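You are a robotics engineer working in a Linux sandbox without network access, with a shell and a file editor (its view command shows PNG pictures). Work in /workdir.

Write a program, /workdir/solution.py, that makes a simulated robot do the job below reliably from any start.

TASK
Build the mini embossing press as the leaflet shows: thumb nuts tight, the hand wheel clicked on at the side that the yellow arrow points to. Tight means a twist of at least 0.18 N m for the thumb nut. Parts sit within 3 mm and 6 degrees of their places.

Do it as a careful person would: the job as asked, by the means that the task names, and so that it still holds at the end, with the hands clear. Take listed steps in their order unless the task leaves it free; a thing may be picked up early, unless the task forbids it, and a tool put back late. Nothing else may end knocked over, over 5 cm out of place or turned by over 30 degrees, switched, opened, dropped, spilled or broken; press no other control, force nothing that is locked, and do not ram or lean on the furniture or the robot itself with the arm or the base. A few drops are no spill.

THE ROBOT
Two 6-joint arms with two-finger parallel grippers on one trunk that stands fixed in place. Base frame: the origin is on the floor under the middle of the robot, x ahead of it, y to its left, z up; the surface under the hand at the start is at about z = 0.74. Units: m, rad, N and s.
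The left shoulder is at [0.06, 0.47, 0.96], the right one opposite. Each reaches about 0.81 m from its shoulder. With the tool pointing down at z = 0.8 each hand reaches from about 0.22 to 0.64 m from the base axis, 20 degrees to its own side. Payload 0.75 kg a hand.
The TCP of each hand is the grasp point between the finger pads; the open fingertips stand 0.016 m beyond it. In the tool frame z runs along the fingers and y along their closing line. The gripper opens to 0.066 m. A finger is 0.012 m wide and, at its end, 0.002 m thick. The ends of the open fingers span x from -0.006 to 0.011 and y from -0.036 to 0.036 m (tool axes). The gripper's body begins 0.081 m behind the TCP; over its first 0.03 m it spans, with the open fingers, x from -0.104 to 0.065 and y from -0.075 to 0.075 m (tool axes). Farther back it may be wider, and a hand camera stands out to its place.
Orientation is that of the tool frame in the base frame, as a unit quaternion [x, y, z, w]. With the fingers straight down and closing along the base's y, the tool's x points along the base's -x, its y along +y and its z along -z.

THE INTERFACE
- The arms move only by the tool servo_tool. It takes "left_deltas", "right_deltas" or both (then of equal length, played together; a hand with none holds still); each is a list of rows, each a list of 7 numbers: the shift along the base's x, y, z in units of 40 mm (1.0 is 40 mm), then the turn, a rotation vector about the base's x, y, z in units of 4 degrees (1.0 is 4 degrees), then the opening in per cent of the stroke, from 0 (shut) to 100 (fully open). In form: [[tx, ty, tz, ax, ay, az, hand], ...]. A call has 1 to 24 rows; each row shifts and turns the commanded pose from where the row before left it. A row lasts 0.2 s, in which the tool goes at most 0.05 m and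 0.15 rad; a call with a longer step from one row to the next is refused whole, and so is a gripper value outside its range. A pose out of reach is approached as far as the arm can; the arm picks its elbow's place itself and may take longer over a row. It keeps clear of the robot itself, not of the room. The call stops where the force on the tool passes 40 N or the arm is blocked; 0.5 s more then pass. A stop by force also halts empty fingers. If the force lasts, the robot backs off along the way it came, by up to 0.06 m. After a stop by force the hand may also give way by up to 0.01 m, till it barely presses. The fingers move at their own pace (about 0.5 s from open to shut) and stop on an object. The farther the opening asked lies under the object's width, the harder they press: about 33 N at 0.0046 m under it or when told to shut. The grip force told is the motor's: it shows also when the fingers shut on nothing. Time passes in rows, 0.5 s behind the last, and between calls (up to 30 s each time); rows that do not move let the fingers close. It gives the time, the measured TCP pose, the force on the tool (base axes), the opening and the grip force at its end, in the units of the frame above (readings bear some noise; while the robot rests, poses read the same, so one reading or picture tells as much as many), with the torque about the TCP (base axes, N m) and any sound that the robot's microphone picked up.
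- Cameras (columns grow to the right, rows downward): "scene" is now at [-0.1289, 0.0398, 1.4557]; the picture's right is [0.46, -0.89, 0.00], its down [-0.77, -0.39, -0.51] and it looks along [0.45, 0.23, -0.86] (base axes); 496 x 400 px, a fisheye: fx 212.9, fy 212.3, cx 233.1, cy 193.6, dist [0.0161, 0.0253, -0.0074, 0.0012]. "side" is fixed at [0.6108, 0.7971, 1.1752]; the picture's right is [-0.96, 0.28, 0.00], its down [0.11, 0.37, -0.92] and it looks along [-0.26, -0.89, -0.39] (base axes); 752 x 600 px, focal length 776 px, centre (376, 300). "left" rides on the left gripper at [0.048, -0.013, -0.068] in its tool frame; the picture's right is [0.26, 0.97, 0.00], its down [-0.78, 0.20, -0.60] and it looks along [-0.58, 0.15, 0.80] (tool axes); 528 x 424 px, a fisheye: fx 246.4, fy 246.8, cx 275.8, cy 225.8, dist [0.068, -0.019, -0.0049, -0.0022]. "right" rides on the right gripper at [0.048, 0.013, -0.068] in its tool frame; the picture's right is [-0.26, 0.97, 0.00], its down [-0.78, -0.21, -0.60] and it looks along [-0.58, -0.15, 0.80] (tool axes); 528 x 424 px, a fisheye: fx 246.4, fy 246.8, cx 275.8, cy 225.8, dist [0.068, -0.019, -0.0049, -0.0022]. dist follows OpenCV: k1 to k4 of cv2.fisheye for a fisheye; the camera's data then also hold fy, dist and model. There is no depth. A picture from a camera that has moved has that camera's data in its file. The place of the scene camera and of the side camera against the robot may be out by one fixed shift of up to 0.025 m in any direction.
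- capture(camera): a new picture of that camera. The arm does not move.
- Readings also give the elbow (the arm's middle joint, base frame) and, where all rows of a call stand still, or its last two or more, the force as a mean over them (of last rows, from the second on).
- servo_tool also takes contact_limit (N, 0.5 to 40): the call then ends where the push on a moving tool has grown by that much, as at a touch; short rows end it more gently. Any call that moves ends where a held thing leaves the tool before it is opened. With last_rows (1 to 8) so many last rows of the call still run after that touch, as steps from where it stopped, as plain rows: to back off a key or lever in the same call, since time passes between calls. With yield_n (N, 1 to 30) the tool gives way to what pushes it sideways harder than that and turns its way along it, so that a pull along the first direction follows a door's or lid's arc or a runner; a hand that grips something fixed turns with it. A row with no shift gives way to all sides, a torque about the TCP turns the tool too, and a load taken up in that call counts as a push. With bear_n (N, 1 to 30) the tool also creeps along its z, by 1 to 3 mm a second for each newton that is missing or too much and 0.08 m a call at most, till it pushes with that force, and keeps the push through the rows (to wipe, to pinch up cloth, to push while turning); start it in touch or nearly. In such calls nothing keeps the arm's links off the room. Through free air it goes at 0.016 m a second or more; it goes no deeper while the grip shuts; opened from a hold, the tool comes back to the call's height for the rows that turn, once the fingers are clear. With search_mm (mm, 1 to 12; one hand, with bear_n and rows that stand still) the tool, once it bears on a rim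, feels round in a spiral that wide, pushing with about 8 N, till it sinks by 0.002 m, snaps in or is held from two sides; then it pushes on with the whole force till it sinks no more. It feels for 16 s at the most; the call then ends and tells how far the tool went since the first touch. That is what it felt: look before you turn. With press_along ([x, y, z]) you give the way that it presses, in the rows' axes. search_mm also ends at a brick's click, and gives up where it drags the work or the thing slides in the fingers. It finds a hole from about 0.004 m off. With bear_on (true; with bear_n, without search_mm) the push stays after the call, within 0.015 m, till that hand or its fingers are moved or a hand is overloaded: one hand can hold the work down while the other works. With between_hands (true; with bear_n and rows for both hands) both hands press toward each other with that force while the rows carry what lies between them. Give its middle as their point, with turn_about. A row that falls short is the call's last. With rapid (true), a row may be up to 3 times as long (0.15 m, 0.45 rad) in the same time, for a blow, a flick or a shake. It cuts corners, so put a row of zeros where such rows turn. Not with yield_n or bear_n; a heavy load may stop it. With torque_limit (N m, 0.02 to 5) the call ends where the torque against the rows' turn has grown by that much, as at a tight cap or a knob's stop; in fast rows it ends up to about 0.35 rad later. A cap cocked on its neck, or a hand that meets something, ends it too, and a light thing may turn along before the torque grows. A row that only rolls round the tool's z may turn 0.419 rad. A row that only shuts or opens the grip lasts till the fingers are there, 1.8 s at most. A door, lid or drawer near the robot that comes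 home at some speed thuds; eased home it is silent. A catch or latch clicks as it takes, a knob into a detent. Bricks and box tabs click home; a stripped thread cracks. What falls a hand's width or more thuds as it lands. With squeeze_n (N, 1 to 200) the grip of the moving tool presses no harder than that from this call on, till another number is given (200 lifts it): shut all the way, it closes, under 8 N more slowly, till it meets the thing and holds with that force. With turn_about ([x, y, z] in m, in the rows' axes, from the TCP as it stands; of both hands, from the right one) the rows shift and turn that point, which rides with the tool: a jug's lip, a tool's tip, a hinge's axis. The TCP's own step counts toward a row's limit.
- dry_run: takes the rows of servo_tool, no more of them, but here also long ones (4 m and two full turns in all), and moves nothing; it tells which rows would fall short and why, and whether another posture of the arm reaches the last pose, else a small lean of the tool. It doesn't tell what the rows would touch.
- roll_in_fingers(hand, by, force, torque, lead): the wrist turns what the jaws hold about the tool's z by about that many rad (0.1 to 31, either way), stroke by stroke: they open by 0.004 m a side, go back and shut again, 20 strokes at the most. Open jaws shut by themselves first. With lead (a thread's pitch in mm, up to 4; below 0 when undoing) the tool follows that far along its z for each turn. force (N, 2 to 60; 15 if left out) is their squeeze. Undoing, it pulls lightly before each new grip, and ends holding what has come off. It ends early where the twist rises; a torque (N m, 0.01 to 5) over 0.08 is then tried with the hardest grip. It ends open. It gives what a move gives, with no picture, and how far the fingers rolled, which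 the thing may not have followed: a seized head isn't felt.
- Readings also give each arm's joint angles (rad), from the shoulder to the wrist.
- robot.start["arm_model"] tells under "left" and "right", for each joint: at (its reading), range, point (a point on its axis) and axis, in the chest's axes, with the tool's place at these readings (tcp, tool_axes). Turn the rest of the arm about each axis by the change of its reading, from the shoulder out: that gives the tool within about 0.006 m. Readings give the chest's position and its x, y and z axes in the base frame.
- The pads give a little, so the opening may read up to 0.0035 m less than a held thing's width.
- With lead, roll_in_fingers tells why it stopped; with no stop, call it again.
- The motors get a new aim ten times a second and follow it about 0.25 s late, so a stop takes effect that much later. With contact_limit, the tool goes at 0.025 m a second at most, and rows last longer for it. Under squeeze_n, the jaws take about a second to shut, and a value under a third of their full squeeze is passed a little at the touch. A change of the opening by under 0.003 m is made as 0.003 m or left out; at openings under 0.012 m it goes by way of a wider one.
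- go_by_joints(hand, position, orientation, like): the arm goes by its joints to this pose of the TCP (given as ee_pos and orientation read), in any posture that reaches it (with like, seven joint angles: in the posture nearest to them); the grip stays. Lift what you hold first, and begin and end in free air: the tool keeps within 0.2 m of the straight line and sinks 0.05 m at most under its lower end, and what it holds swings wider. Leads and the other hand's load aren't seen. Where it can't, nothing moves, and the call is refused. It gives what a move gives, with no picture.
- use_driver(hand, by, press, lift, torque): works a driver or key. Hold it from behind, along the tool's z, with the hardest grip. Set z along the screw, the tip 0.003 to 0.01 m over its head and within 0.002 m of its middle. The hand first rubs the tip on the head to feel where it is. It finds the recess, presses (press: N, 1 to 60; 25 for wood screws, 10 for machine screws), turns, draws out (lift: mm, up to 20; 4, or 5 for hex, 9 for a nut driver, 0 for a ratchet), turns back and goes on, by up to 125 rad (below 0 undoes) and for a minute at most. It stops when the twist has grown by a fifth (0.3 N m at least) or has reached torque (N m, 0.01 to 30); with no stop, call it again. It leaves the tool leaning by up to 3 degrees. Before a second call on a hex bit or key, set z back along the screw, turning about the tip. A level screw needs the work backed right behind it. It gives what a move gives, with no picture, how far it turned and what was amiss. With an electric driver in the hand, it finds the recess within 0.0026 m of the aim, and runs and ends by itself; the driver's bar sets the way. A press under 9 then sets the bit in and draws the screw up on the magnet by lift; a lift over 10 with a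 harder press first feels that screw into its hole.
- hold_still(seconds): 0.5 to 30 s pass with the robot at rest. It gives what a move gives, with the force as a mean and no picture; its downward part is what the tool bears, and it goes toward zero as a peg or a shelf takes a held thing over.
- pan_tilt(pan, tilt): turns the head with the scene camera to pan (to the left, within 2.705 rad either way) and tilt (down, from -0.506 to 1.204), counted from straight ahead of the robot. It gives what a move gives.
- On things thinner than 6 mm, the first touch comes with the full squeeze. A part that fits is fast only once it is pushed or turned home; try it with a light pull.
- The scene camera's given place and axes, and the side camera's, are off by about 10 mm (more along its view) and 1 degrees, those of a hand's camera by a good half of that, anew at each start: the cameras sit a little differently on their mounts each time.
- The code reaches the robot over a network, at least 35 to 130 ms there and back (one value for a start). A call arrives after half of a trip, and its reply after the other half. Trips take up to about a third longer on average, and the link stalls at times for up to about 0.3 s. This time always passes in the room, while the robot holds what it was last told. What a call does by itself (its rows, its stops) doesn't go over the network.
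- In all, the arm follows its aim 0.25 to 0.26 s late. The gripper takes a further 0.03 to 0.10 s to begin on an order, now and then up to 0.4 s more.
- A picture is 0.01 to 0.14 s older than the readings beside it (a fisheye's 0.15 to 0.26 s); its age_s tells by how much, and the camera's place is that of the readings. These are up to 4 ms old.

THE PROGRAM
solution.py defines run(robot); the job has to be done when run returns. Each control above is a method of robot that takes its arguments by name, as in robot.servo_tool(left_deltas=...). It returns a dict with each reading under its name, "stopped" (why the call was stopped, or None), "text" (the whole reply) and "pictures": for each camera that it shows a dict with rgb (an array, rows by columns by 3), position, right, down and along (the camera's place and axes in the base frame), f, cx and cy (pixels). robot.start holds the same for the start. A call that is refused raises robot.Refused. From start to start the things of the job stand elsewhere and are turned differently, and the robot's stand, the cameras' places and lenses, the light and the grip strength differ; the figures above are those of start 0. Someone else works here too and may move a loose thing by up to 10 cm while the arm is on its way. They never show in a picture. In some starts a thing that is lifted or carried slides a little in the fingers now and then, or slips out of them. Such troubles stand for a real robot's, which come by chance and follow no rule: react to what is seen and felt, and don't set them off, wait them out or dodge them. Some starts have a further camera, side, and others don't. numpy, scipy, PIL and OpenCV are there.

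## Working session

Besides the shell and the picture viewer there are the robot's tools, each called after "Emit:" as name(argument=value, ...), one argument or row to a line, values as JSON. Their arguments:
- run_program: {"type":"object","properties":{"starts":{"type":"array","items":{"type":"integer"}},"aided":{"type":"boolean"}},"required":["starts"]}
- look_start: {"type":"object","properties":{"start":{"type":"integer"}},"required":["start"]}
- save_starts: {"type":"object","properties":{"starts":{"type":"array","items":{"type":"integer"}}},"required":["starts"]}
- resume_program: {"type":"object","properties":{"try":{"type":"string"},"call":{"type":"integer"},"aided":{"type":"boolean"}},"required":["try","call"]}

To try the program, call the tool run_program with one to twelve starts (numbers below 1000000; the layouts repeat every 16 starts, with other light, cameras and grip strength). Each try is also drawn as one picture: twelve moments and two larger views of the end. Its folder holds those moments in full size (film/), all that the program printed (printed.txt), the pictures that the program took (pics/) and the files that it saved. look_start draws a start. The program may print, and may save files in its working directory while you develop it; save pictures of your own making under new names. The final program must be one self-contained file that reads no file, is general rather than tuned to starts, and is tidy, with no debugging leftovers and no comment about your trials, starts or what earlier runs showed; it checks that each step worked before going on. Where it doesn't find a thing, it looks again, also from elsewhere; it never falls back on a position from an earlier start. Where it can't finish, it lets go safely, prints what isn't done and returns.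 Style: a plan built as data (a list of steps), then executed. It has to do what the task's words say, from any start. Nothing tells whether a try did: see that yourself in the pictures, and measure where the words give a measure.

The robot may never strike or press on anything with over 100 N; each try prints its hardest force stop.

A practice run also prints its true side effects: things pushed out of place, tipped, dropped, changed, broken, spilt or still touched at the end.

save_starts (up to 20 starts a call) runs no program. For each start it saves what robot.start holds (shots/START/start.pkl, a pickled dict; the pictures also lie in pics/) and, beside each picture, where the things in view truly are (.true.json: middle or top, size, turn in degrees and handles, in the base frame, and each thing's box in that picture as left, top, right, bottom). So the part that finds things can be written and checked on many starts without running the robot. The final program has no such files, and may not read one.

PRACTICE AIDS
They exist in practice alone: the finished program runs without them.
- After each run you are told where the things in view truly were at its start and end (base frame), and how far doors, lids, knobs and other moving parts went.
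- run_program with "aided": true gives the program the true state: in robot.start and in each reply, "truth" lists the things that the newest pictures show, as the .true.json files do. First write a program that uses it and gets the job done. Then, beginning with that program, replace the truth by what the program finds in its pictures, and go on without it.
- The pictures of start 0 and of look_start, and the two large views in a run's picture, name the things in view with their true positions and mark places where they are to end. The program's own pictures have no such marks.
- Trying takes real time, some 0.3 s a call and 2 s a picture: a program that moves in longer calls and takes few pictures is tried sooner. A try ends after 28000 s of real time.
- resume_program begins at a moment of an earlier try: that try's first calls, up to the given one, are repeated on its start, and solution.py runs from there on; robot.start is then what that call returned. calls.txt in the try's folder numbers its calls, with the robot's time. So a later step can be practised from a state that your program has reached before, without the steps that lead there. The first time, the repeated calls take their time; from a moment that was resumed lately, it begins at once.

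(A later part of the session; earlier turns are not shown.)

View /workdir/v/a.png

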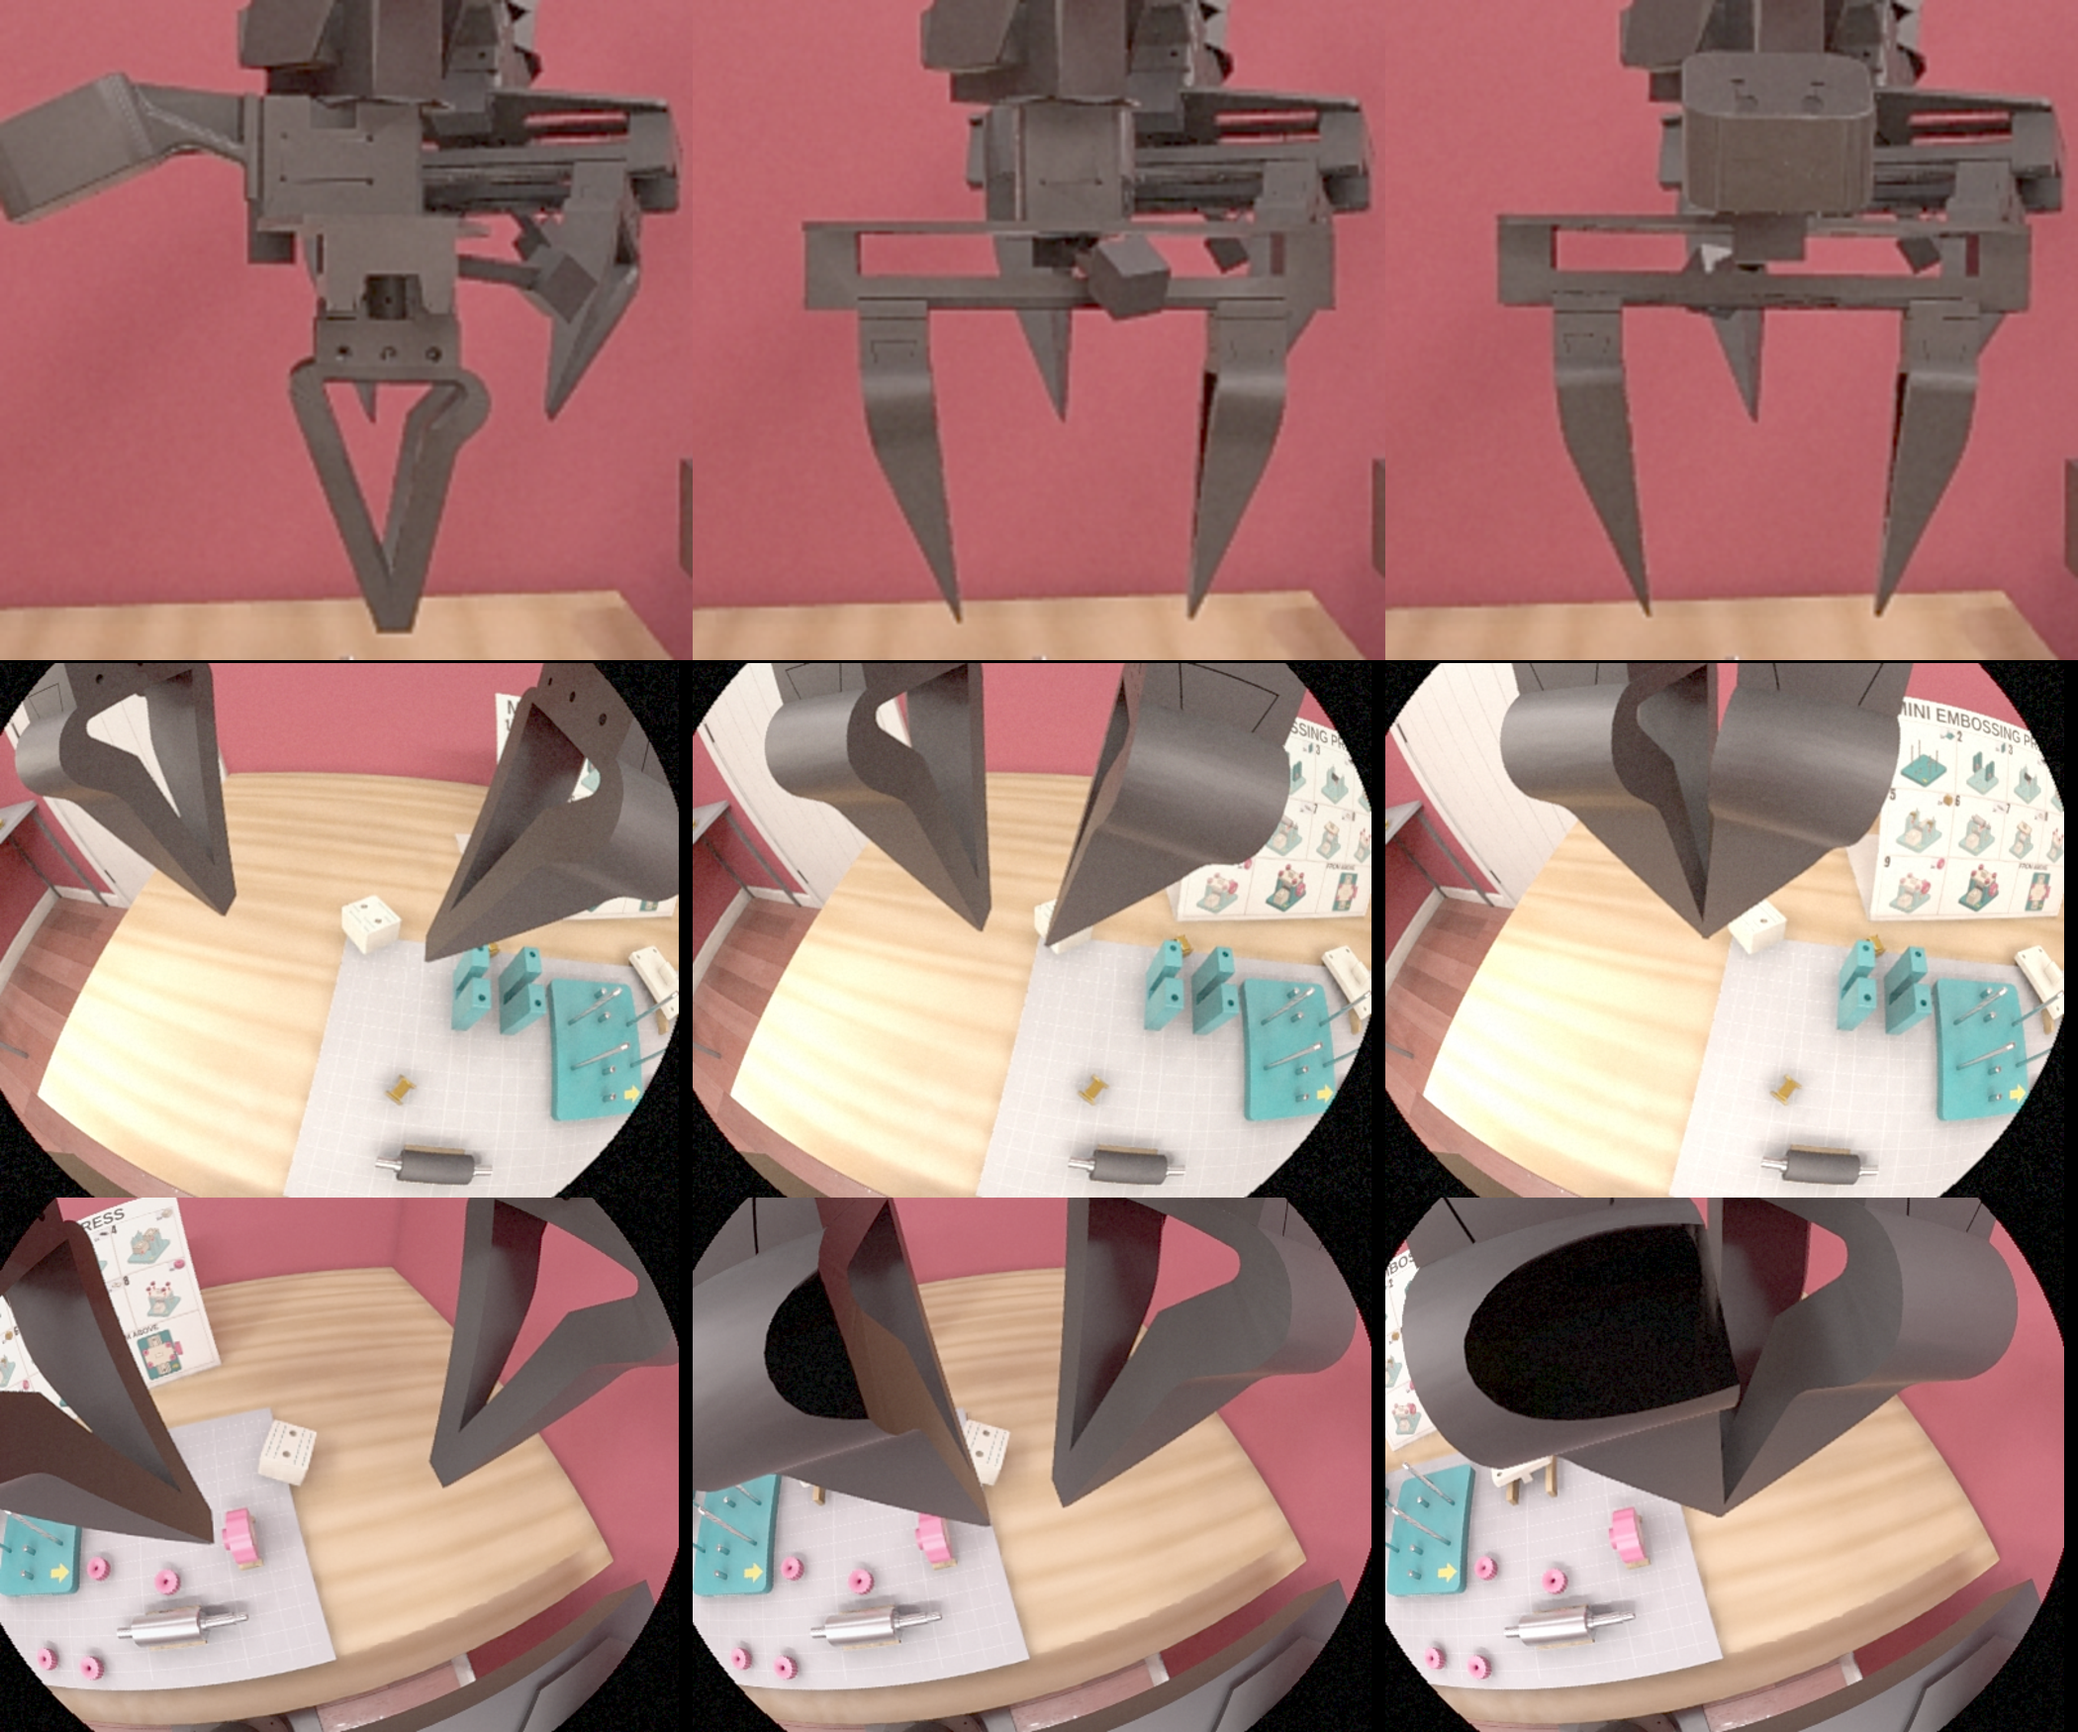

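```bash
cd /workdir; ls -la; ls v | head -100; cat lib0.py; cat kin0.py; cat vis0.py
```

```text
total 60
drwxr-xr-x  7 agent agent 4096 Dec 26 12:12 .
drwxr-xr-x 22 root  root  4096 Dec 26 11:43 ..
-rw-r--r--  1 agent agent 2174 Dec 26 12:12 cal0.py
-rw-r--r--  1 agent agent 3080 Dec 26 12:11 grid0.py
-rw-r--r--  1 agent agent 1226 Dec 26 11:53 kin0.py
-rw-r--r--  1 agent agent 2594 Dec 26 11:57 lib0.py
-rw-r--r--  1 agent agent  616 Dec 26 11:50 mont.py
drwxr-xr-x  2 agent agent 4096 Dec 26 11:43 pics
-rw-r--r--  1 agent agent 1039 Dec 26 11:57 plot.py
drwxr-xr-x  8 agent agent 4096 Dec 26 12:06 runs
drwxr-xr-x 18 agent agent 4096 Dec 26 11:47 shots
-rw-r--r--  1 agent agent 3818 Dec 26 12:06 solution.py
drwxr-xr-x  3 agent agent 4096 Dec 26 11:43 start0
drwxr-xr-x  2 agent agent 4096 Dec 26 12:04 v
-rw-r--r--  1 agent agent 1776 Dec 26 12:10 vis0.py
a.png
b.png
import numpy as np, pickle, time
from scipy.spatial.transform import Rotation as Rot
DOWN = np.diag([-1.0, 1.0, -1.0])
def Rz(a): return Rot.from_euler('z', a, degrees=True).as_matrix()
def Ry(a): return Rot.from_euler('y', a, degrees=True).as_matrix()
def Rx(a): return Rot.from_euler('x', a, degrees=True).as_matrix()
class B:
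    def __init__(s, robot):
        s.r = robot; s.last = robot.start; s.log=[]; s.grip={'left':100,'right':100}
    def pose(s, h):
        return np.array(s.last[h+'_ee_pos']), Rot.from_quat(s.last[h+'_orientation']).as_matrix()
    def call(s, name, **k):
        r = getattr(s.r, name)(**k)
        if 'left_ee_pos' in r: s.last = r
        s.log.append((name, k, r))
        return r
    def rows(s, h, dp, dr, step=0.03, astep=0.12, n=None):
        n = n or int(max(1, np.ceil(np.linalg.norm(dp)/step), np.ceil(np.linalg.norm(dr)/astep)))
        return [list(np.asarray(dp)/n/0.04)+list(np.degrees(dr)/n/4)+[s.grip[h]] for _ in range(n)]
    def go(s, h, p, R=None, **k):
        p0, R0 = s.pose(h)
        dr = np.zeros(3) if R is None else Rot.from_matrix(R@R0.T).as_rotvec()
        rows = s.rows(h, np.asarray(p)-p0, dr, k.pop('step',0.03))
        for i in range(0, len(rows), 24):
            r = s.call('servo_tool', **{h+'_deltas': [[float(x) for x in q] for q in rows[i:i+24]]}, **k)
        p1,R1=s.pose(h)
        print('go',h,np.round(p,4),'->',p1,'err',np.round((p1-p)*1000,1), 'rot', None if R is None else np.round(np.degrees(Rot.from_matrix(R1@R.T).as_rotvec()),1), r['stopped'], r[h+'_wrist_force'], list(r.get('pictures',{})))
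        return r
    def save(s):
        pickle.dump((s.r.start, s.log), open('log.pkl','wb'))
class C(B):
    def __init__(s,robot):
        B.__init__(s,robot); s.cmd={h:s.pose(h) for h in ('left','right')}
    def go(s,h,p,R=None,**k):
        p0,R0=s.cmd[h]; R=R0 if R is None else R; p=np.asarray(p,float)
        rows=s.rows(h,p-p0,Rot.from_matrix(R@R0.T).as_rotvec(),k.pop('step',0.03))
        for i in range(0,len(rows),24):
            r=s.call('servo_tool',**{h+'_deltas':[[float(x) for x in q] for q in rows[i:i+24]]},**k)
        s.cmd[h]=(p,R)
        p1,R1=s.pose(h)
        if r['stopped'] or 'out of reach' in r['text']:
            print('STOP',r['stopped'],[l for l in r['text'].split('\n') if 'reach' in l]); s.cmd[h]=(p1,R1)
        return r
    def snap(s,h):
        s.call('hold_still',seconds=0.5)
        return s.call('capture',camera=h)
SH={'left':np.array([0.06,0.47]),'right':np.array([0.06,-0.47])}
def az(h,p): d=np.asarray(p)[:2]-SH[h]; return np.degrees(np.arctan2(d[1],d[0]))
import numpy as np
from scipy.spatial.transform import Rotation as Rot
def rv(v): return Rot.from_rotvec(v).as_matrix()
class Kin:
    def __init__(s,start,h):
        m=start['arm_model'][h]; idx=[0,1,3,4,5,6]; s.idx=idx
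        s.at=np.array(m['at'])[idx]; s.pt=np.array(m['point'])[idx]+start['chest position']; s.ax=np.array(m['axis'])[idx]; s.ax/=np.linalg.norm(s.ax,axis=1)[:,None]
        s.rng=np.array(m['range'])[idx]; s.tcp=np.array(m['tcp'])+start['chest position']; s.R=Rot.from_matrix(np.array(m['tool_axes']).T).as_matrix()
    def fk(s,q,jac=False):
        R=np.eye(3);t=np.zeros(3);A=[];P=[]
        for i in range(6):
            A.append(R@s.ax[i]);P.append(R@s.pt[i]+t)
            Q=rv(s.ax[i]*(q[i]-s.at[i])); t=R@(s.pt[i]-Q@s.pt[i])+t; R=R@Q
        p=R@s.tcp+t
        if jac:
            A=np.array(A);P=np.array(P)
            return p,R@s.R,np.vstack([np.cross(A,p-P).T,A.T]),P,A
        return p,R@s.R
    def ik(s,p,R,q):
        q=np.array(q,float)
        for _ in range(30):
            p0,R0,J,_,_=s.fk(q,True)
            e=np.r_[p-p0,Rot.from_matrix(R@R0.T).as_rotvec()]
            if np.abs(e).max()<1e-7: break
            q+=np.linalg.solve(J.T@J+1e-7*np.eye(6),J.T@e)
        return q
import numpy as np, cv2, pickle
from scipy.spatial.transform import Rotation as Rot
def rv(v): return Rot.from_rotvec(v).as_matrix()
class Cam:
    def __init__(s,p):
        s.rgb=p['rgb']; s.f=np.array([p['f'],p.get('fy',p['f'])]); s.c=np.array([p['cx'],p['cy']]); s.k=p.get('dist')
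        s.R=Rot.from_matrix(np.array([p['right'],p['down'],p['along']]).T).as_matrix(); s.p=np.array(p['position'],float)
        s.R0=s.R.copy(); s.p0=s.p.copy()
    def pc(s,X):
        if s.k is None: return X[...,:2]/X[...,2:]*s.f+s.c
        r=np.hypot(X[...,0],X[...,1])+1e-12; t=np.arctan2(r,X[...,2]); t2=t*t; k=s.k
        d=t*(1+t2*(k[0]+t2*(k[1]+t2*(k[2]+t2*k[3]))))
        d=np.where(t>1.35,10,d)
        return X[...,:2]*(d/r)[...,None]*s.f+s.c
    def proj(s,X): return s.pc((X-s.p)@s.R)
    def rays(s,u):
        m=(u-s.c)/s.f
        if s.k is None:
            v=np.concatenate([m,np.ones_like(m[...,:1])],-1); return v/np.linalg.norm(v,axis=-1,keepdims=True)
        d=np.linalg.norm(m,axis=-1)+1e-12; T=np.linspace(0,1.35,600); k=s.k; t2=T*T
        t=np.interp(d,T*(1+t2*(k[0]+t2*(k[1]+t2*(k[2]+t2*k[3])))),T)
        return np.concatenate([m*(np.sin(t)/d)[...,None],np.cos(t)[...,None]],-1)
def load(run):
    st,log=pickle.load(open(f'runs/{run}/log.pkl','rb')); out=[]; last=st
    for i,(n,a,r) in enumerate(log):
        if 'left_ee_pos' in r: last=r
        for h,p in r.get('pictures',{}).items():
            c=Cam(p); c.name=h; c.read=last; c.i=i; c.truth=r.get('truth'); out.append(c)
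    return st,out
def ortho(c,x0,x1,y0,y1,z=0.749,res=0.0005):
    X,Y=np.meshgrid(np.arange(x1,x0,-res),np.arange(y1,y0,-res),indexing='ij')
    u=c.proj(np.stack([X,Y,np.full_like(X,z)],-1)).astype(np.float32)
    return cv2.remap(c.rgb,u[...,0],u[...,1],cv2.INTER_CUBIC)
```

```bash
cd /workdir; cat grid0.py; cat cal0.py; cat mont.py; cat solution.py | tail -80
```

```text
from vis0 import *
import time
def ridges(c):
    g=np.log(c.rgb.astype(np.float32).mean(2)+8)
    g=cv2.GaussianBlur(g,(0,0),1.1)
    xx=cv2.Sobel(g,-1,2,0,ksize=3)/4; yy=cv2.Sobel(g,-1,0,2,ksize=3)/4; xy=cv2.Sobel(g,-1,1,1,ksize=3)/4
    a=(xx-yy)/2; d=np.hypot(a,xy); lam=-((xx+yy)/2-d)
    gx=cv2.Sobel(g,-1,1,0,ksize=3)/8; gy=cv2.Sobel(g,-1,0,1,ksize=3)/8
    s=cv2.GaussianBlur(c.rgb.astype(np.float32),(0,0),1.5)+4
    grey=(np.abs(np.log(s[...,0]/s[...,2])-0.08)<0.2)&(np.abs(np.log(s[...,1]/s[...,2]))<0.15)&(s.mean(2)>60)
    grey=cv2.erode(grey.astype(np.uint8),np.ones((5,5)))>0
    w=np.clip(lam,0,0.02)*grey
    A=cv2.GaussianBlur(a*w,(0,0),2.5); Bq=cv2.GaussianBlur(xy*w,(0,0),2.5); Dn=cv2.GaussianBlur(d*w,(0,0),2.5)+1e-12
    coh=np.hypot(A,Bq)/Dn; ang=0.5*np.arctan2(Bq,A)
    ok=grey&(lam>0.003)&(np.hypot(gx,gy)<0.7*lam)&(coh>0.75)
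    v,u=np.nonzero(ok)
    return np.stack([u,v],1).astype(float),np.stack([np.cos(ang[ok]),np.sin(ang[ok])],1),np.clip(lam[ok],0,0.012)
def gridpose(c,origin,verbose=False):
    U,T,w=ridges(c); a=c.rays(U); b=c.rays(U+T*0.5); m=np.cross(a,b); m/=np.linalg.norm(m,axis=1)[:,None]
    R=c.R.copy(); d=a@R.T; X=c.p+d*((0.749-c.p[2])/np.minimum(d[:,2],-1e-3))[:,None]
    k=(np.abs(X[:,:2]-origin)<[0.17,0.34]).all(1)&(d[:,2]<-0.3); a,m,w,U=a[k],m[k],w[k],U[k]
    if len(a)<80: return None
    for s in (0.15,0.12,0.08,0.06,0.04,0.04,0.03,0.03):
        M=m@R.T; ax=np.abs(M[:,:2]).argmin(1); e=M[np.arange(len(M)),ax]; J=np.cross(M,np.eye(3)[ax])
        W=w/w.mean()/(1+(e/s)**2)**2
        R=rv(-np.linalg.solve((J*W[:,None]).T@J+1.0*np.eye(3),(J*W[:,None]).T@e))@R
    good=np.abs(e)<0.08; a,w,ax,U=a[good],w[good],ax[good],U[good]; i=np.arange(len(a)); ac=1-ax
    d=a@R.T; t=(d[:,:2]/-d[:,2:])[i,ac]; H=(c.p[2]-0.749)+np.arange(-0.03,0.03,0.0005)
    S=np.stack([(w[ac==j]*np.exp(2j*np.pi*H[:,None]*t[ac==j]/0.02)).sum(1) for j in (0,1)],1)
    b=np.abs(S).sum(1).argmax(); p=c.p.copy(); p[2]=0.749+H[b]; o=origin+[0,0.01]
    for j in (0,1):
        x=o[j]-np.angle(S[b,j])/2/np.pi*0.02; p[j]+=(x-p[j]+0.01)%0.02-0.01
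    for s in (0.004,0.003,0.002,0.001,0.001,0.0007,0.0007):
        d=a@R.T; L=(0.749-p[2])/d[:,2]; X=p+d*L[:,None]
        e=(X[i,ac]-o[ac]+0.01)%0.02-0.01; g=np.eye(3)[ac]; g[:,2]=-d[i,ac]/d[:,2]
        sc=0.12/(L*np.linalg.norm(g,axis=1)); J=np.hstack([g,np.cross(X-p,g)])*sc[:,None]; e=e*sc
        W=w/w.mean()/(1+(e/s)**2)**2
        x=-np.linalg.solve((J*W[:,None]).T@J+1e-4*np.eye(6),(J*W[:,None]).T@e); p=p+x[:3]; R=rv(x[3:])@R
    inl=np.abs(e)<0.0007
    return p,R,inl.mean(),min((inl&(ac==0)).sum(),(inl&(ac==1)).sum()),e[inl].std()
if __name__=='__main__':
    np.set_printoptions(precision=1,suppress=True,linewidth=200)
    st,cams=load('006_start10')
    for c in cams:
        t=time.time(); r=gridpose(c,np.array([0.4,0.03]))
        if r is None: print(c.i,None); continue
        print(c.i,c.name,(r[0]-c.p)*1000,np.degrees(Rot.from_matrix(r[1]@c.R.T).as_rotvec()),'%.2f %d %.2f'%(r[2],r[3],r[4]*1000),np.array(c.read[c.name+'_joint angles'])[[0,1,3,4,5,6]],'%.2f'%(time.time()-t))
from grid0 import *
from kin0 import Kin
from scipy.optimize import least_squares
import sys
np.set_printoptions(precision=2,suppress=True,linewidth=200)
def lg(R): return Rot.from_matrix(R).as_rotvec()
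def grav(k,q):
    p,R,J,P,A=k.fk(q,True)
    ms=[(0.8,(P[1]+P[2])/2,2),(0.75,(P[2]+P[4])/2,3),(0.2,P[4],4),(0.65,p-R[:,2]*0.115-R[:,0]*0.012,6)]
    return np.array([sum(m*9.81*np.cross(c-P[j],[0,0,-1])@A[j] for m,c,n in ms if j<n) for j in range(6)])
def run(name,origin):
  st,cams=load(name)
  for h in ('left','right'):
    k=Kin(st,h); cs=[c for c in cams if c.name==h]
    for c in cs:
        c.tp=np.array(c.read[h+'_ee_pos']); c.tR=Rot.from_quat(c.read[h+'_orientation']).as_matrix()
    MR=Rot.from_matrix([c.tR.T@c.R0 for c in cs]).mean().as_matrix(); Mp=np.mean([c.tR.T@(c.p0-c.tp) for c in cs],0)
    print(h,'mount',Mp*1000,np.round(MR,4).tolist())
    for c in cs:
        c.tR=c.R0@MR.T; c.q=k.ik(c.tp,c.tR,np.array(c.read[h+'_joint angles'])[k.idx]); c.g=grav(k,c.q)
    def model(x,c):
        p,R=k.fk(c.q+x[:6]+x[12:18]*c.g+x[18:24]*np.tanh(c.g/0.03)); return p+R@(Mp+x[6:9]),R@rv(x[9:12])@MR
    x=np.zeros(24); sig=np.r_[[.05]*6,[.004]*3,[.01]*3,[.01]*6,[.01]*6]
    for it in range(5):
        for c in cs:
            c.p,c.R=model(x,c); c.m=gridpose(c,origin)
        ok=[c for c in cs if c.m and c.m[3]>100 and c.m[4]<0.00025 and c.m[2]>.7]
        def res(x,wp):
            o=[x/sig*0.3]
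            for c in ok:
                p,R=model(x,c); d=c.m[0]-p; d[:2]=(d[:2]+0.01)%0.02-0.01; o+=[d/0.001*wp,lg(c.m[1]@R.T)/0.004]
            return np.concatenate(o)
        x=least_squares(res,x,args=([0.0,0.1,1,1,1][it],),loss='cauchy',f_scale=2).x
    print('off',np.degrees(x[:6]),'mount',x[6:9]*1000,np.degrees(x[9:12]),'flex deg/Nm',np.degrees(x[12:18]),'lash',np.degrees(x[18:24]))
    for c in cs:
        if c.m:
            p,R=model(x,c); print(c.i,c in ok,(c.m[0]-p)*1000,np.degrees(lg(c.m[1]@R.T)),c.m[3],c.g)
        c.p,c.R=(c.m[0],c.m[1]) if c in ok else model(x,c); c.ok=c in ok
  pickle.dump([(c.i,c.p,c.R,c.ok) for c in cams],open(f'runs/{name}/poses.pkl','wb'))
if __name__=='__main__': run('006_start10',np.array([0.4,0.03]))
import sys
from PIL import Image, ImageDraw
# usage: mont.py out cols scale rot files...
out,cols,scale,rot=sys.argv[1],int(sys.argv[2]),float(sys.argv[3]),int(sys.argv[4])
ims=[]
for f in sys.argv[5:]:
    im=Image.open(f).convert('RGB').rotate(rot,expand=True)
    im=im.resize((int(im.width*scale),int(im.height*scale)),Image.BICUBIC)
    ImageDraw.Draw(im).text((3,3),f.split('/')[-1],fill=(255,255,0))
    ims.append(im)
w=max(i.width for i in ims);h=max(i.height for i in ims)
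W=Image.new('RGB',(w*cols,h*((len(ims)+cols-1)//cols)))
for i,im in enumerate(ims): W.paste(im,((i%cols)*w,(i//cols)*h))
W.save(out)
import numpy as np, pickle, time
from scipy.spatial.transform import Rotation as Rot
DOWN = np.diag([-1.0, 1.0, -1.0])
def Rz(a): return Rot.from_euler('z', a, degrees=True).as_matrix()
def Ry(a): return Rot.from_euler('y', a, degrees=True).as_matrix()
def Rx(a): return Rot.from_euler('x', a, degrees=True).as_matrix()
class B:
    def __init__(s, robot):
        s.r = robot; s.last = robot.start; s.log=[]; s.grip={'left':100,'right':100}
    def pose(s, h):
        return np.array(s.last[h+'_ee_pos']), Rot.from_quat(s.last[h+'_orientation']).as_matrix()
    def call(s, name, **k):
        r = getattr(s.r, name)(**k)
        if 'left_ee_pos' in r: s.last = r
        s.log.append((name, k, r))
        return r
    def rows(s, h, dp, dr, step=0.03, astep=0.12, n=None):
        n = n or int(max(1, np.ceil(np.linalg.norm(dp)/step), np.ceil(np.linalg.norm(dr)/astep)))
        return [list(np.asarray(dp)/n/0.04)+list(np.degrees(dr)/n/4)+[s.grip[h]] for _ in range(n)]
    def go(s, h, p, R=None, **k):
        p0, R0 = s.pose(h)
        dr = np.zeros(3) if R is None else Rot.from_matrix(R@R0.T).as_rotvec()
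        rows = s.rows(h, np.asarray(p)-p0, dr, k.pop('step',0.03))
        for i in range(0, len(rows), 24):
            r = s.call('servo_tool', **{h+'_deltas': [[float(x) for x in q] for q in rows[i:i+24]]}, **k)
        p1,R1=s.pose(h)
        print('go',h,np.round(p,4),'->',p1,'err',np.round((p1-p)*1000,1), 'rot', None if R is None else np.round(np.degrees(Rot.from_matrix(R1@R.T).as_rotvec()),1), r['stopped'], r[h+'_wrist_force'], list(r.get('pictures',{})))
        return r
    def save(s):
        pickle.dump((s.r.start, s.log), open('log.pkl','wb'))
class C(B):
    def __init__(s,robot):
        B.__init__(s,robot); s.cmd={h:s.pose(h) for h in ('left','right')}
    def go(s,h,p,R=None,**k):
        p0,R0=s.cmd[h]; R=R0 if R is None else R; p=np.asarray(p,float)
        rows=s.rows(h,p-p0,Rot.from_matrix(R@R0.T).as_rotvec(),k.pop('step',0.03))
        for i in range(0,len(rows),24):
            r=s.call('servo_tool',**{h+'_deltas':[[float(x) for x in q] for q in rows[i:i+24]]},**k)
        s.cmd[h]=(p,R)
        p1,R1=s.pose(h)
        if r['stopped'] or 'out of reach' in r['text']:
            print('STOP',r['stopped'],[l for l in r['text'].split('\n') if 'reach' in l]); s.cmd[h]=(p1,R1)
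        return r
    def snap(s,h):
        s.call('hold_still',seconds=0.5)
        return s.call('capture',camera=h)
SH={'left':np.array([0.06,0.47]),'right':np.array([0.06,-0.47])}
def az(h,p): d=np.asarray(p)[:2]-SH[h]; return np.degrees(np.arctan2(d[1],d[0]))
def run(robot):
    b = C(robot)
    b.go('right',[0.3,-0.3,1.0],DOWN)
    def grip(h,g):
        b.grip[h]=g; return b.call('servo_tool',**{h+'_deltas':[[0,0,0,0,0,0,g]]*3})
    # finger pictures at several openings
    for g in (100,60,30,0):
        grip('left',g); grip('right',g); b.snap('left'); b.snap('right')
    grip('left',100); grip('right',100)
    # look at the left gripper from the right camera
    b.go('left',[0.40,0.10,0.92],DOWN)
    for roll in (0,-45,-90,45,90):
        b.go('left',[0.40,0.10,0.92],Rz(roll)@DOWN)
        b.go('right',[0.36,-0.08,0.95],Rz(70)@Ry(-35)@DOWN)
        b.snap('right'); b.call('capture',camera='side')
    b.go('right',[0.3,-0.3,1.0],DOWN)
    R=Rz(-45)@DOWN
    b.go('left',[0.408,0.076,0.92],R)
    b.go('left',[0.408,0.076,0.845],R)
    b.snap('left')
    r=grip('left',0); r=grip('left',0); print(r['left_finger_gap'])
    b.snap('left')
    for i in range(5):
        r=b.go('left',b.cmd['left'][0]+[0.004,0.004,0]); print(r['left_ee_pos'],r['left_wrist_force'],r['left_moment'],[t['centre'] for t in r['truth'] if 'base' in t['name']])
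    b.snap('left')
    b.go('left',[0.408,0.076,0.845],R)
    grip('left',100)
    b.go('left',[0.408,0.076,0.95],R)
    b.save()
```

View /workdir/start0/pics/000_scene.png

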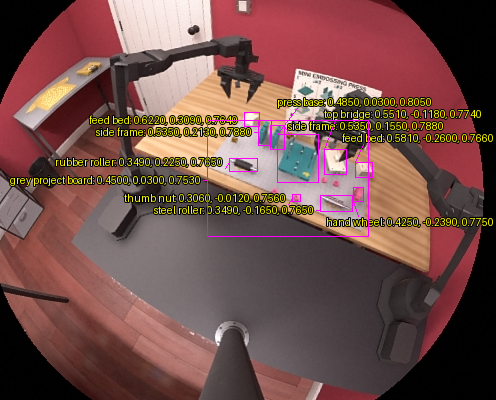

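View /workdir/start0/pics/000_side.png

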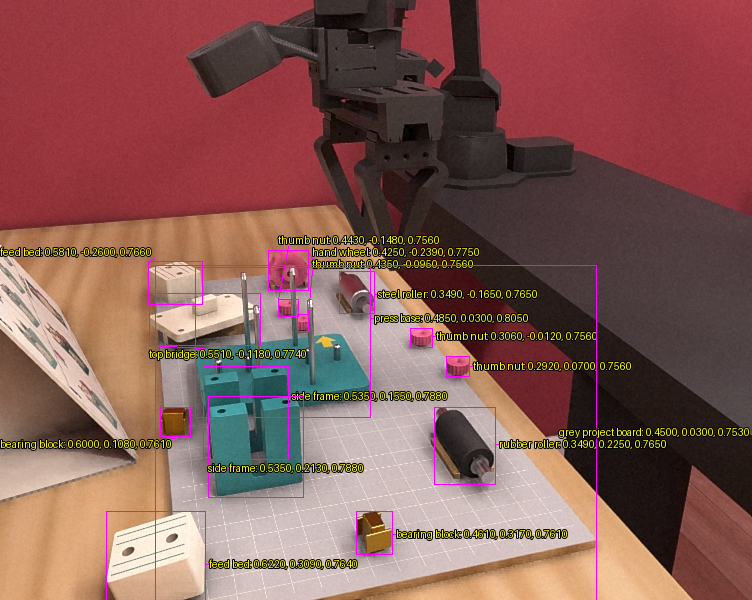

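```bash
cd /workdir; ls runs/*; ls runs/006_start10/pics | head -100; cat shots/0/pics/*scene*.true.json | head -150
```

```text
runs/002_start7:
pics

runs/003_start0:
calls.txt
film
film.png
log.pkl
pics
printed.txt
solution.py

runs/004_start10:
calls.txt
film
film.png
log.pkl
pics
printed.txt
solution.py

runs/005_start10:
calls.txt
film
film.png
log.pkl
pics
printed.txt
solution.py

runs/006_start10:
calls.txt
film
film.png
log.pkl
pics
poses.pkl
printed.txt
solution.py

runs/007_start10:
calls.txt
film
film.png
log.pkl
pics
printed.txt
solution.py
000_left.json
000_left.png
000_right.json
000_right.png
000_scene.json
000_scene.png
000_side.json
000_side.png
008_left.json
008_left.png
013_left.json
013_left.png
018_left.json
018_left.png
023_left.json
023_left.png
030_left.json
030_left.png
035_left.json
035_left.png
040_left.json
040_left.png
045_left.json
045_left.png
052_left.json
052_left.png
057_left.json
057_left.png
061_left.json
061_left.png
066_left.json
066_left.png
073_left.json
073_left.png
078_left.json
078_left.png
083_left.json
083_left.png
087_left.json
087_left.png
094_left.json
094_left.png
099_left.json
099_left.png
104_left.json
104_left.png
108_left.json
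108_left.png
115_left.json
115_left.png
120_left.json
120_left.png
125_left.json
125_left.png
129_left.json
129_left.png
136_left.json
136_left.png
141_left.json
141_left.png
145_left.json
145_left.png
150_left.json
150_left.png
159_right.json
159_right.png
164_right.json
164_right.png
168_right.json
168_right.png
173_right.json
173_right.png
179_right.json
179_right.png
184_right.json
184_right.png
188_right.json
188_right.png
193_right.json
193_right.png
199_right.json
199_right.png
204_right.json
204_right.png
208_right.json
208_right.png
212_right.json
212_right.png
219_right.json
219_right.png
223_right.json
223_right.png
228_right.json
228_right.png
232_right.json
232_right.png
239_right.json
239_right.png
243_right.json
243_right.png
{"time_s": 0.0, "things": [{"name": "side frame", "centre": [0.535, 0.155, 0.788], "size": [0.018, 0.074, 0.078], "yaw": -90.0, "tilt": 0, "foot_top_z": [0.749, 0.827], "box": [270, 125, 284, 149]}, {"name": "bearing block", "centre": [0.461, 0.317, 0.761], "size": [0.024, 0.021, 0.025], "yaw": 95.0, "tilt": 0, "foot_top_z": [0.749, 0.774]}, {"name": "feed bed", "centre": [0.622, 0.309, 0.764], "size": [0.052, 0.058, 0.035], "yaw": 84.0, "tilt": 13, "foot_top_z": [0.74, 0.788], "box": [244, 112, 259, 126]}, {"name": "side frame", "centre": [0.535, 0.213, 0.788], "size": [0.018, 0.074, 0.078], "yaw": -90.0, "tilt": 0, "foot_top_z": [0.749, 0.827], "box": [258, 120, 271, 145]}, {"name": "bearing block", "centre": [0.6, 0.108, 0.761], "size": [0.024, 0.021, 0.025], "yaw": -11.0, "tilt": 0, "foot_top_z": [0.749, 0.774]}, {"name": "feed bed", "centre": [0.581, -0.26, 0.766], "size": [0.052, 0.058, 0.035], "yaw": -155.0, "tilt": 0, "foot_top_z": [0.749, 0.784], "box": [355, 162, 372, 177]}, {"name": "rubber roller", "centre": [0.349, 0.225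, 0.765], "size": [0.032, 0.032, 0.112], "yaw": 4.0, "tilt": 90, "foot_top_z": [0.748, 0.782], "box": [229, 158, 257, 171]}, {"name": "steel roller", "centre": [0.349, -0.165, 0.765], "size": [0.032, 0.032, 0.133], "yaw": 4.0, "tilt": 90, "foot_top_z": [0.747, 0.782], "box": [320, 195, 352, 211]}, {"name": "top bridge", "centre": [0.551, -0.118, 0.774], "size": [0.116, 0.074, 0.044], "yaw": -155.0, "tilt": 0, "foot_top_z": [0.752, 0.796], "box": [324, 149, 346, 174]}, {"name": "thumb nut", "centre": [0.292, 0.07, 0.756], "size": [0.026, 0.026, 0.015], "yaw": -156.0, "tilt": 0, "foot_top_z": [0.749, 0.764]}, {"name": "thumb nut", "centre": [0.306, -0.012, 0.756], "size": [0.026, 0.026, 0.015], "yaw": -18.0, "tilt": 0, "foot_top_z": [0.749, 0.764], "box": [292, 194, 300, 201]}, {"name": "thumb nut", "centre": [0.435, -0.095, 0.756], "size": [0.026, 0.026, 0.015], "yaw": -90.0, "tilt": 0, "foot_top_z": [0.749, 0.764]}, {"name": "thumb nut", "centre": [0.443, -0.148, 0.756], "size": [0.026, 0.026, 0.015], "yaw": -143.0, "tilt": 0, "foot_top_z": [0.749, 0.764]}, {"name": "hand wheel", "centre": [0.425, -0.239, 0.775], "size": [0.052, 0.052, 0.028], "yaw": 15.0, "tilt": 90, "foot_top_z": [0.749, 0.801], "box": [353, 187, 363, 201]}, {"name": "grey project board", "centre": [0.45, 0.03, 0.753], "size": [0.66, 0.32, 0.026], "yaw": -90.0, "tilt": 0, "foot_top_z": [0.74, 0.766], "box": [207, 120, 368, 236]}, {"name": "press base", "centre": [0.485, 0.03, 0.805], "size": [0.136, 0.172, 0.111], "yaw": -90.0, "tilt": 0, "foot_top_z": [0.749, 0.86], "box": [277, 134, 318, 182]}]}
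```

```bash
cd /workdir; python mont.py v/a.png 4 0.75 180 $(ls runs/006_start10/pics/*_left.png | sed -n 2,17p); python mont.py v/b.png 4 0.75 180 $(ls runs/006_start10/pics/*_left.png | sed -n 18,29p);  python mont.py v/c.png 4 0.75 180 $(ls runs/006_start10/pics/*_right.png | sed -n 2,17p); python mont.py v/d.png 4 0.75 180 $(ls runs/006_start10/pics/*_right.png | sed -n 18,33p); cat runs/006_start10/solution.py | tail -40
```

```text
    def save(s):
        pickle.dump((s.r.start, s.log), open('log.pkl','wb'))
class C(B):
    def __init__(s,robot):
        B.__init__(s,robot); s.cmd={h:s.pose(h) for h in ('left','right')}
    def go(s,h,p,R=None,**k):
        p0,R0=s.cmd[h]; R=R0 if R is None else R; p=np.asarray(p,float)
        rows=s.rows(h,p-p0,Rot.from_matrix(R@R0.T).as_rotvec(),k.pop('step',0.03))
        for i in range(0,len(rows),24):
            r=s.call('servo_tool',**{h+'_deltas':[[float(x) for x in q] for q in rows[i:i+24]]},**k)
        s.cmd[h]=(p,R)
        p1,R1=s.pose(h)
        if r['stopped'] or 'out of reach' in r['text']:
            print('STOP',r['stopped'],[l for l in r['text'].split('\n') if 'reach' in l]); s.cmd[h]=(p1,R1)
        return r
    def snap(s,h):
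        s.call('hold_still',seconds=0.5)
        return s.call('capture',camera=h)
SH={'left':np.array([0.06,0.47]),'right':np.array([0.06,-0.47])}
def az(h,p): d=np.asarray(p)[:2]-SH[h]; return np.degrees(np.arctan2(d[1],d[0]))
def run(robot):
    b = C(robot)
    T=robot.start['truth']
    b.go('right',[0.3,-0.4,1.0],DOWN)
    def tour(h,things):
        for t in things:
            c=np.array(t['centre']); top=t['foot_top_z'][1]; a=az(h,c)
            print(t['name'],len(b.log))
            b.go(h,[*b.cmd[h][0][:2],0.95])
            b.go(h,[c[0],c[1],0.95],Rz(a)@Ry(-15)@DOWN)
            for (roll,tilt,back) in ((0,-15,0.0),(70,-15,0),(-70,-15,0),(0,-40,0.01)):
                R=Rz(a)@Ry(tilt)@Rz(roll)@DOWN
                z=max(top+0.035,0.80)
                b.go(h,[c[0],c[1],z+0.02],R)
                b.go(h,np.array([c[0],c[1],z])+R[:,0]*back-0.02*R[:,0],R)
                b.snap(h)
    tour('left',[t for t in T if t['centre'][1]>0.02 and 'board' not in t['name'] and 'leaf' not in t['name']])
    b.go('left',[*b.cmd['left'][0][:2],0.98]); b.go('left',[0.3,0.4,1.0],DOWN)
    tour('right',[t for t in T if t['centre'][1]<0.04 and 'board' not in t['name'] and 'leaf' not in t['name']])
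    b.save()
```

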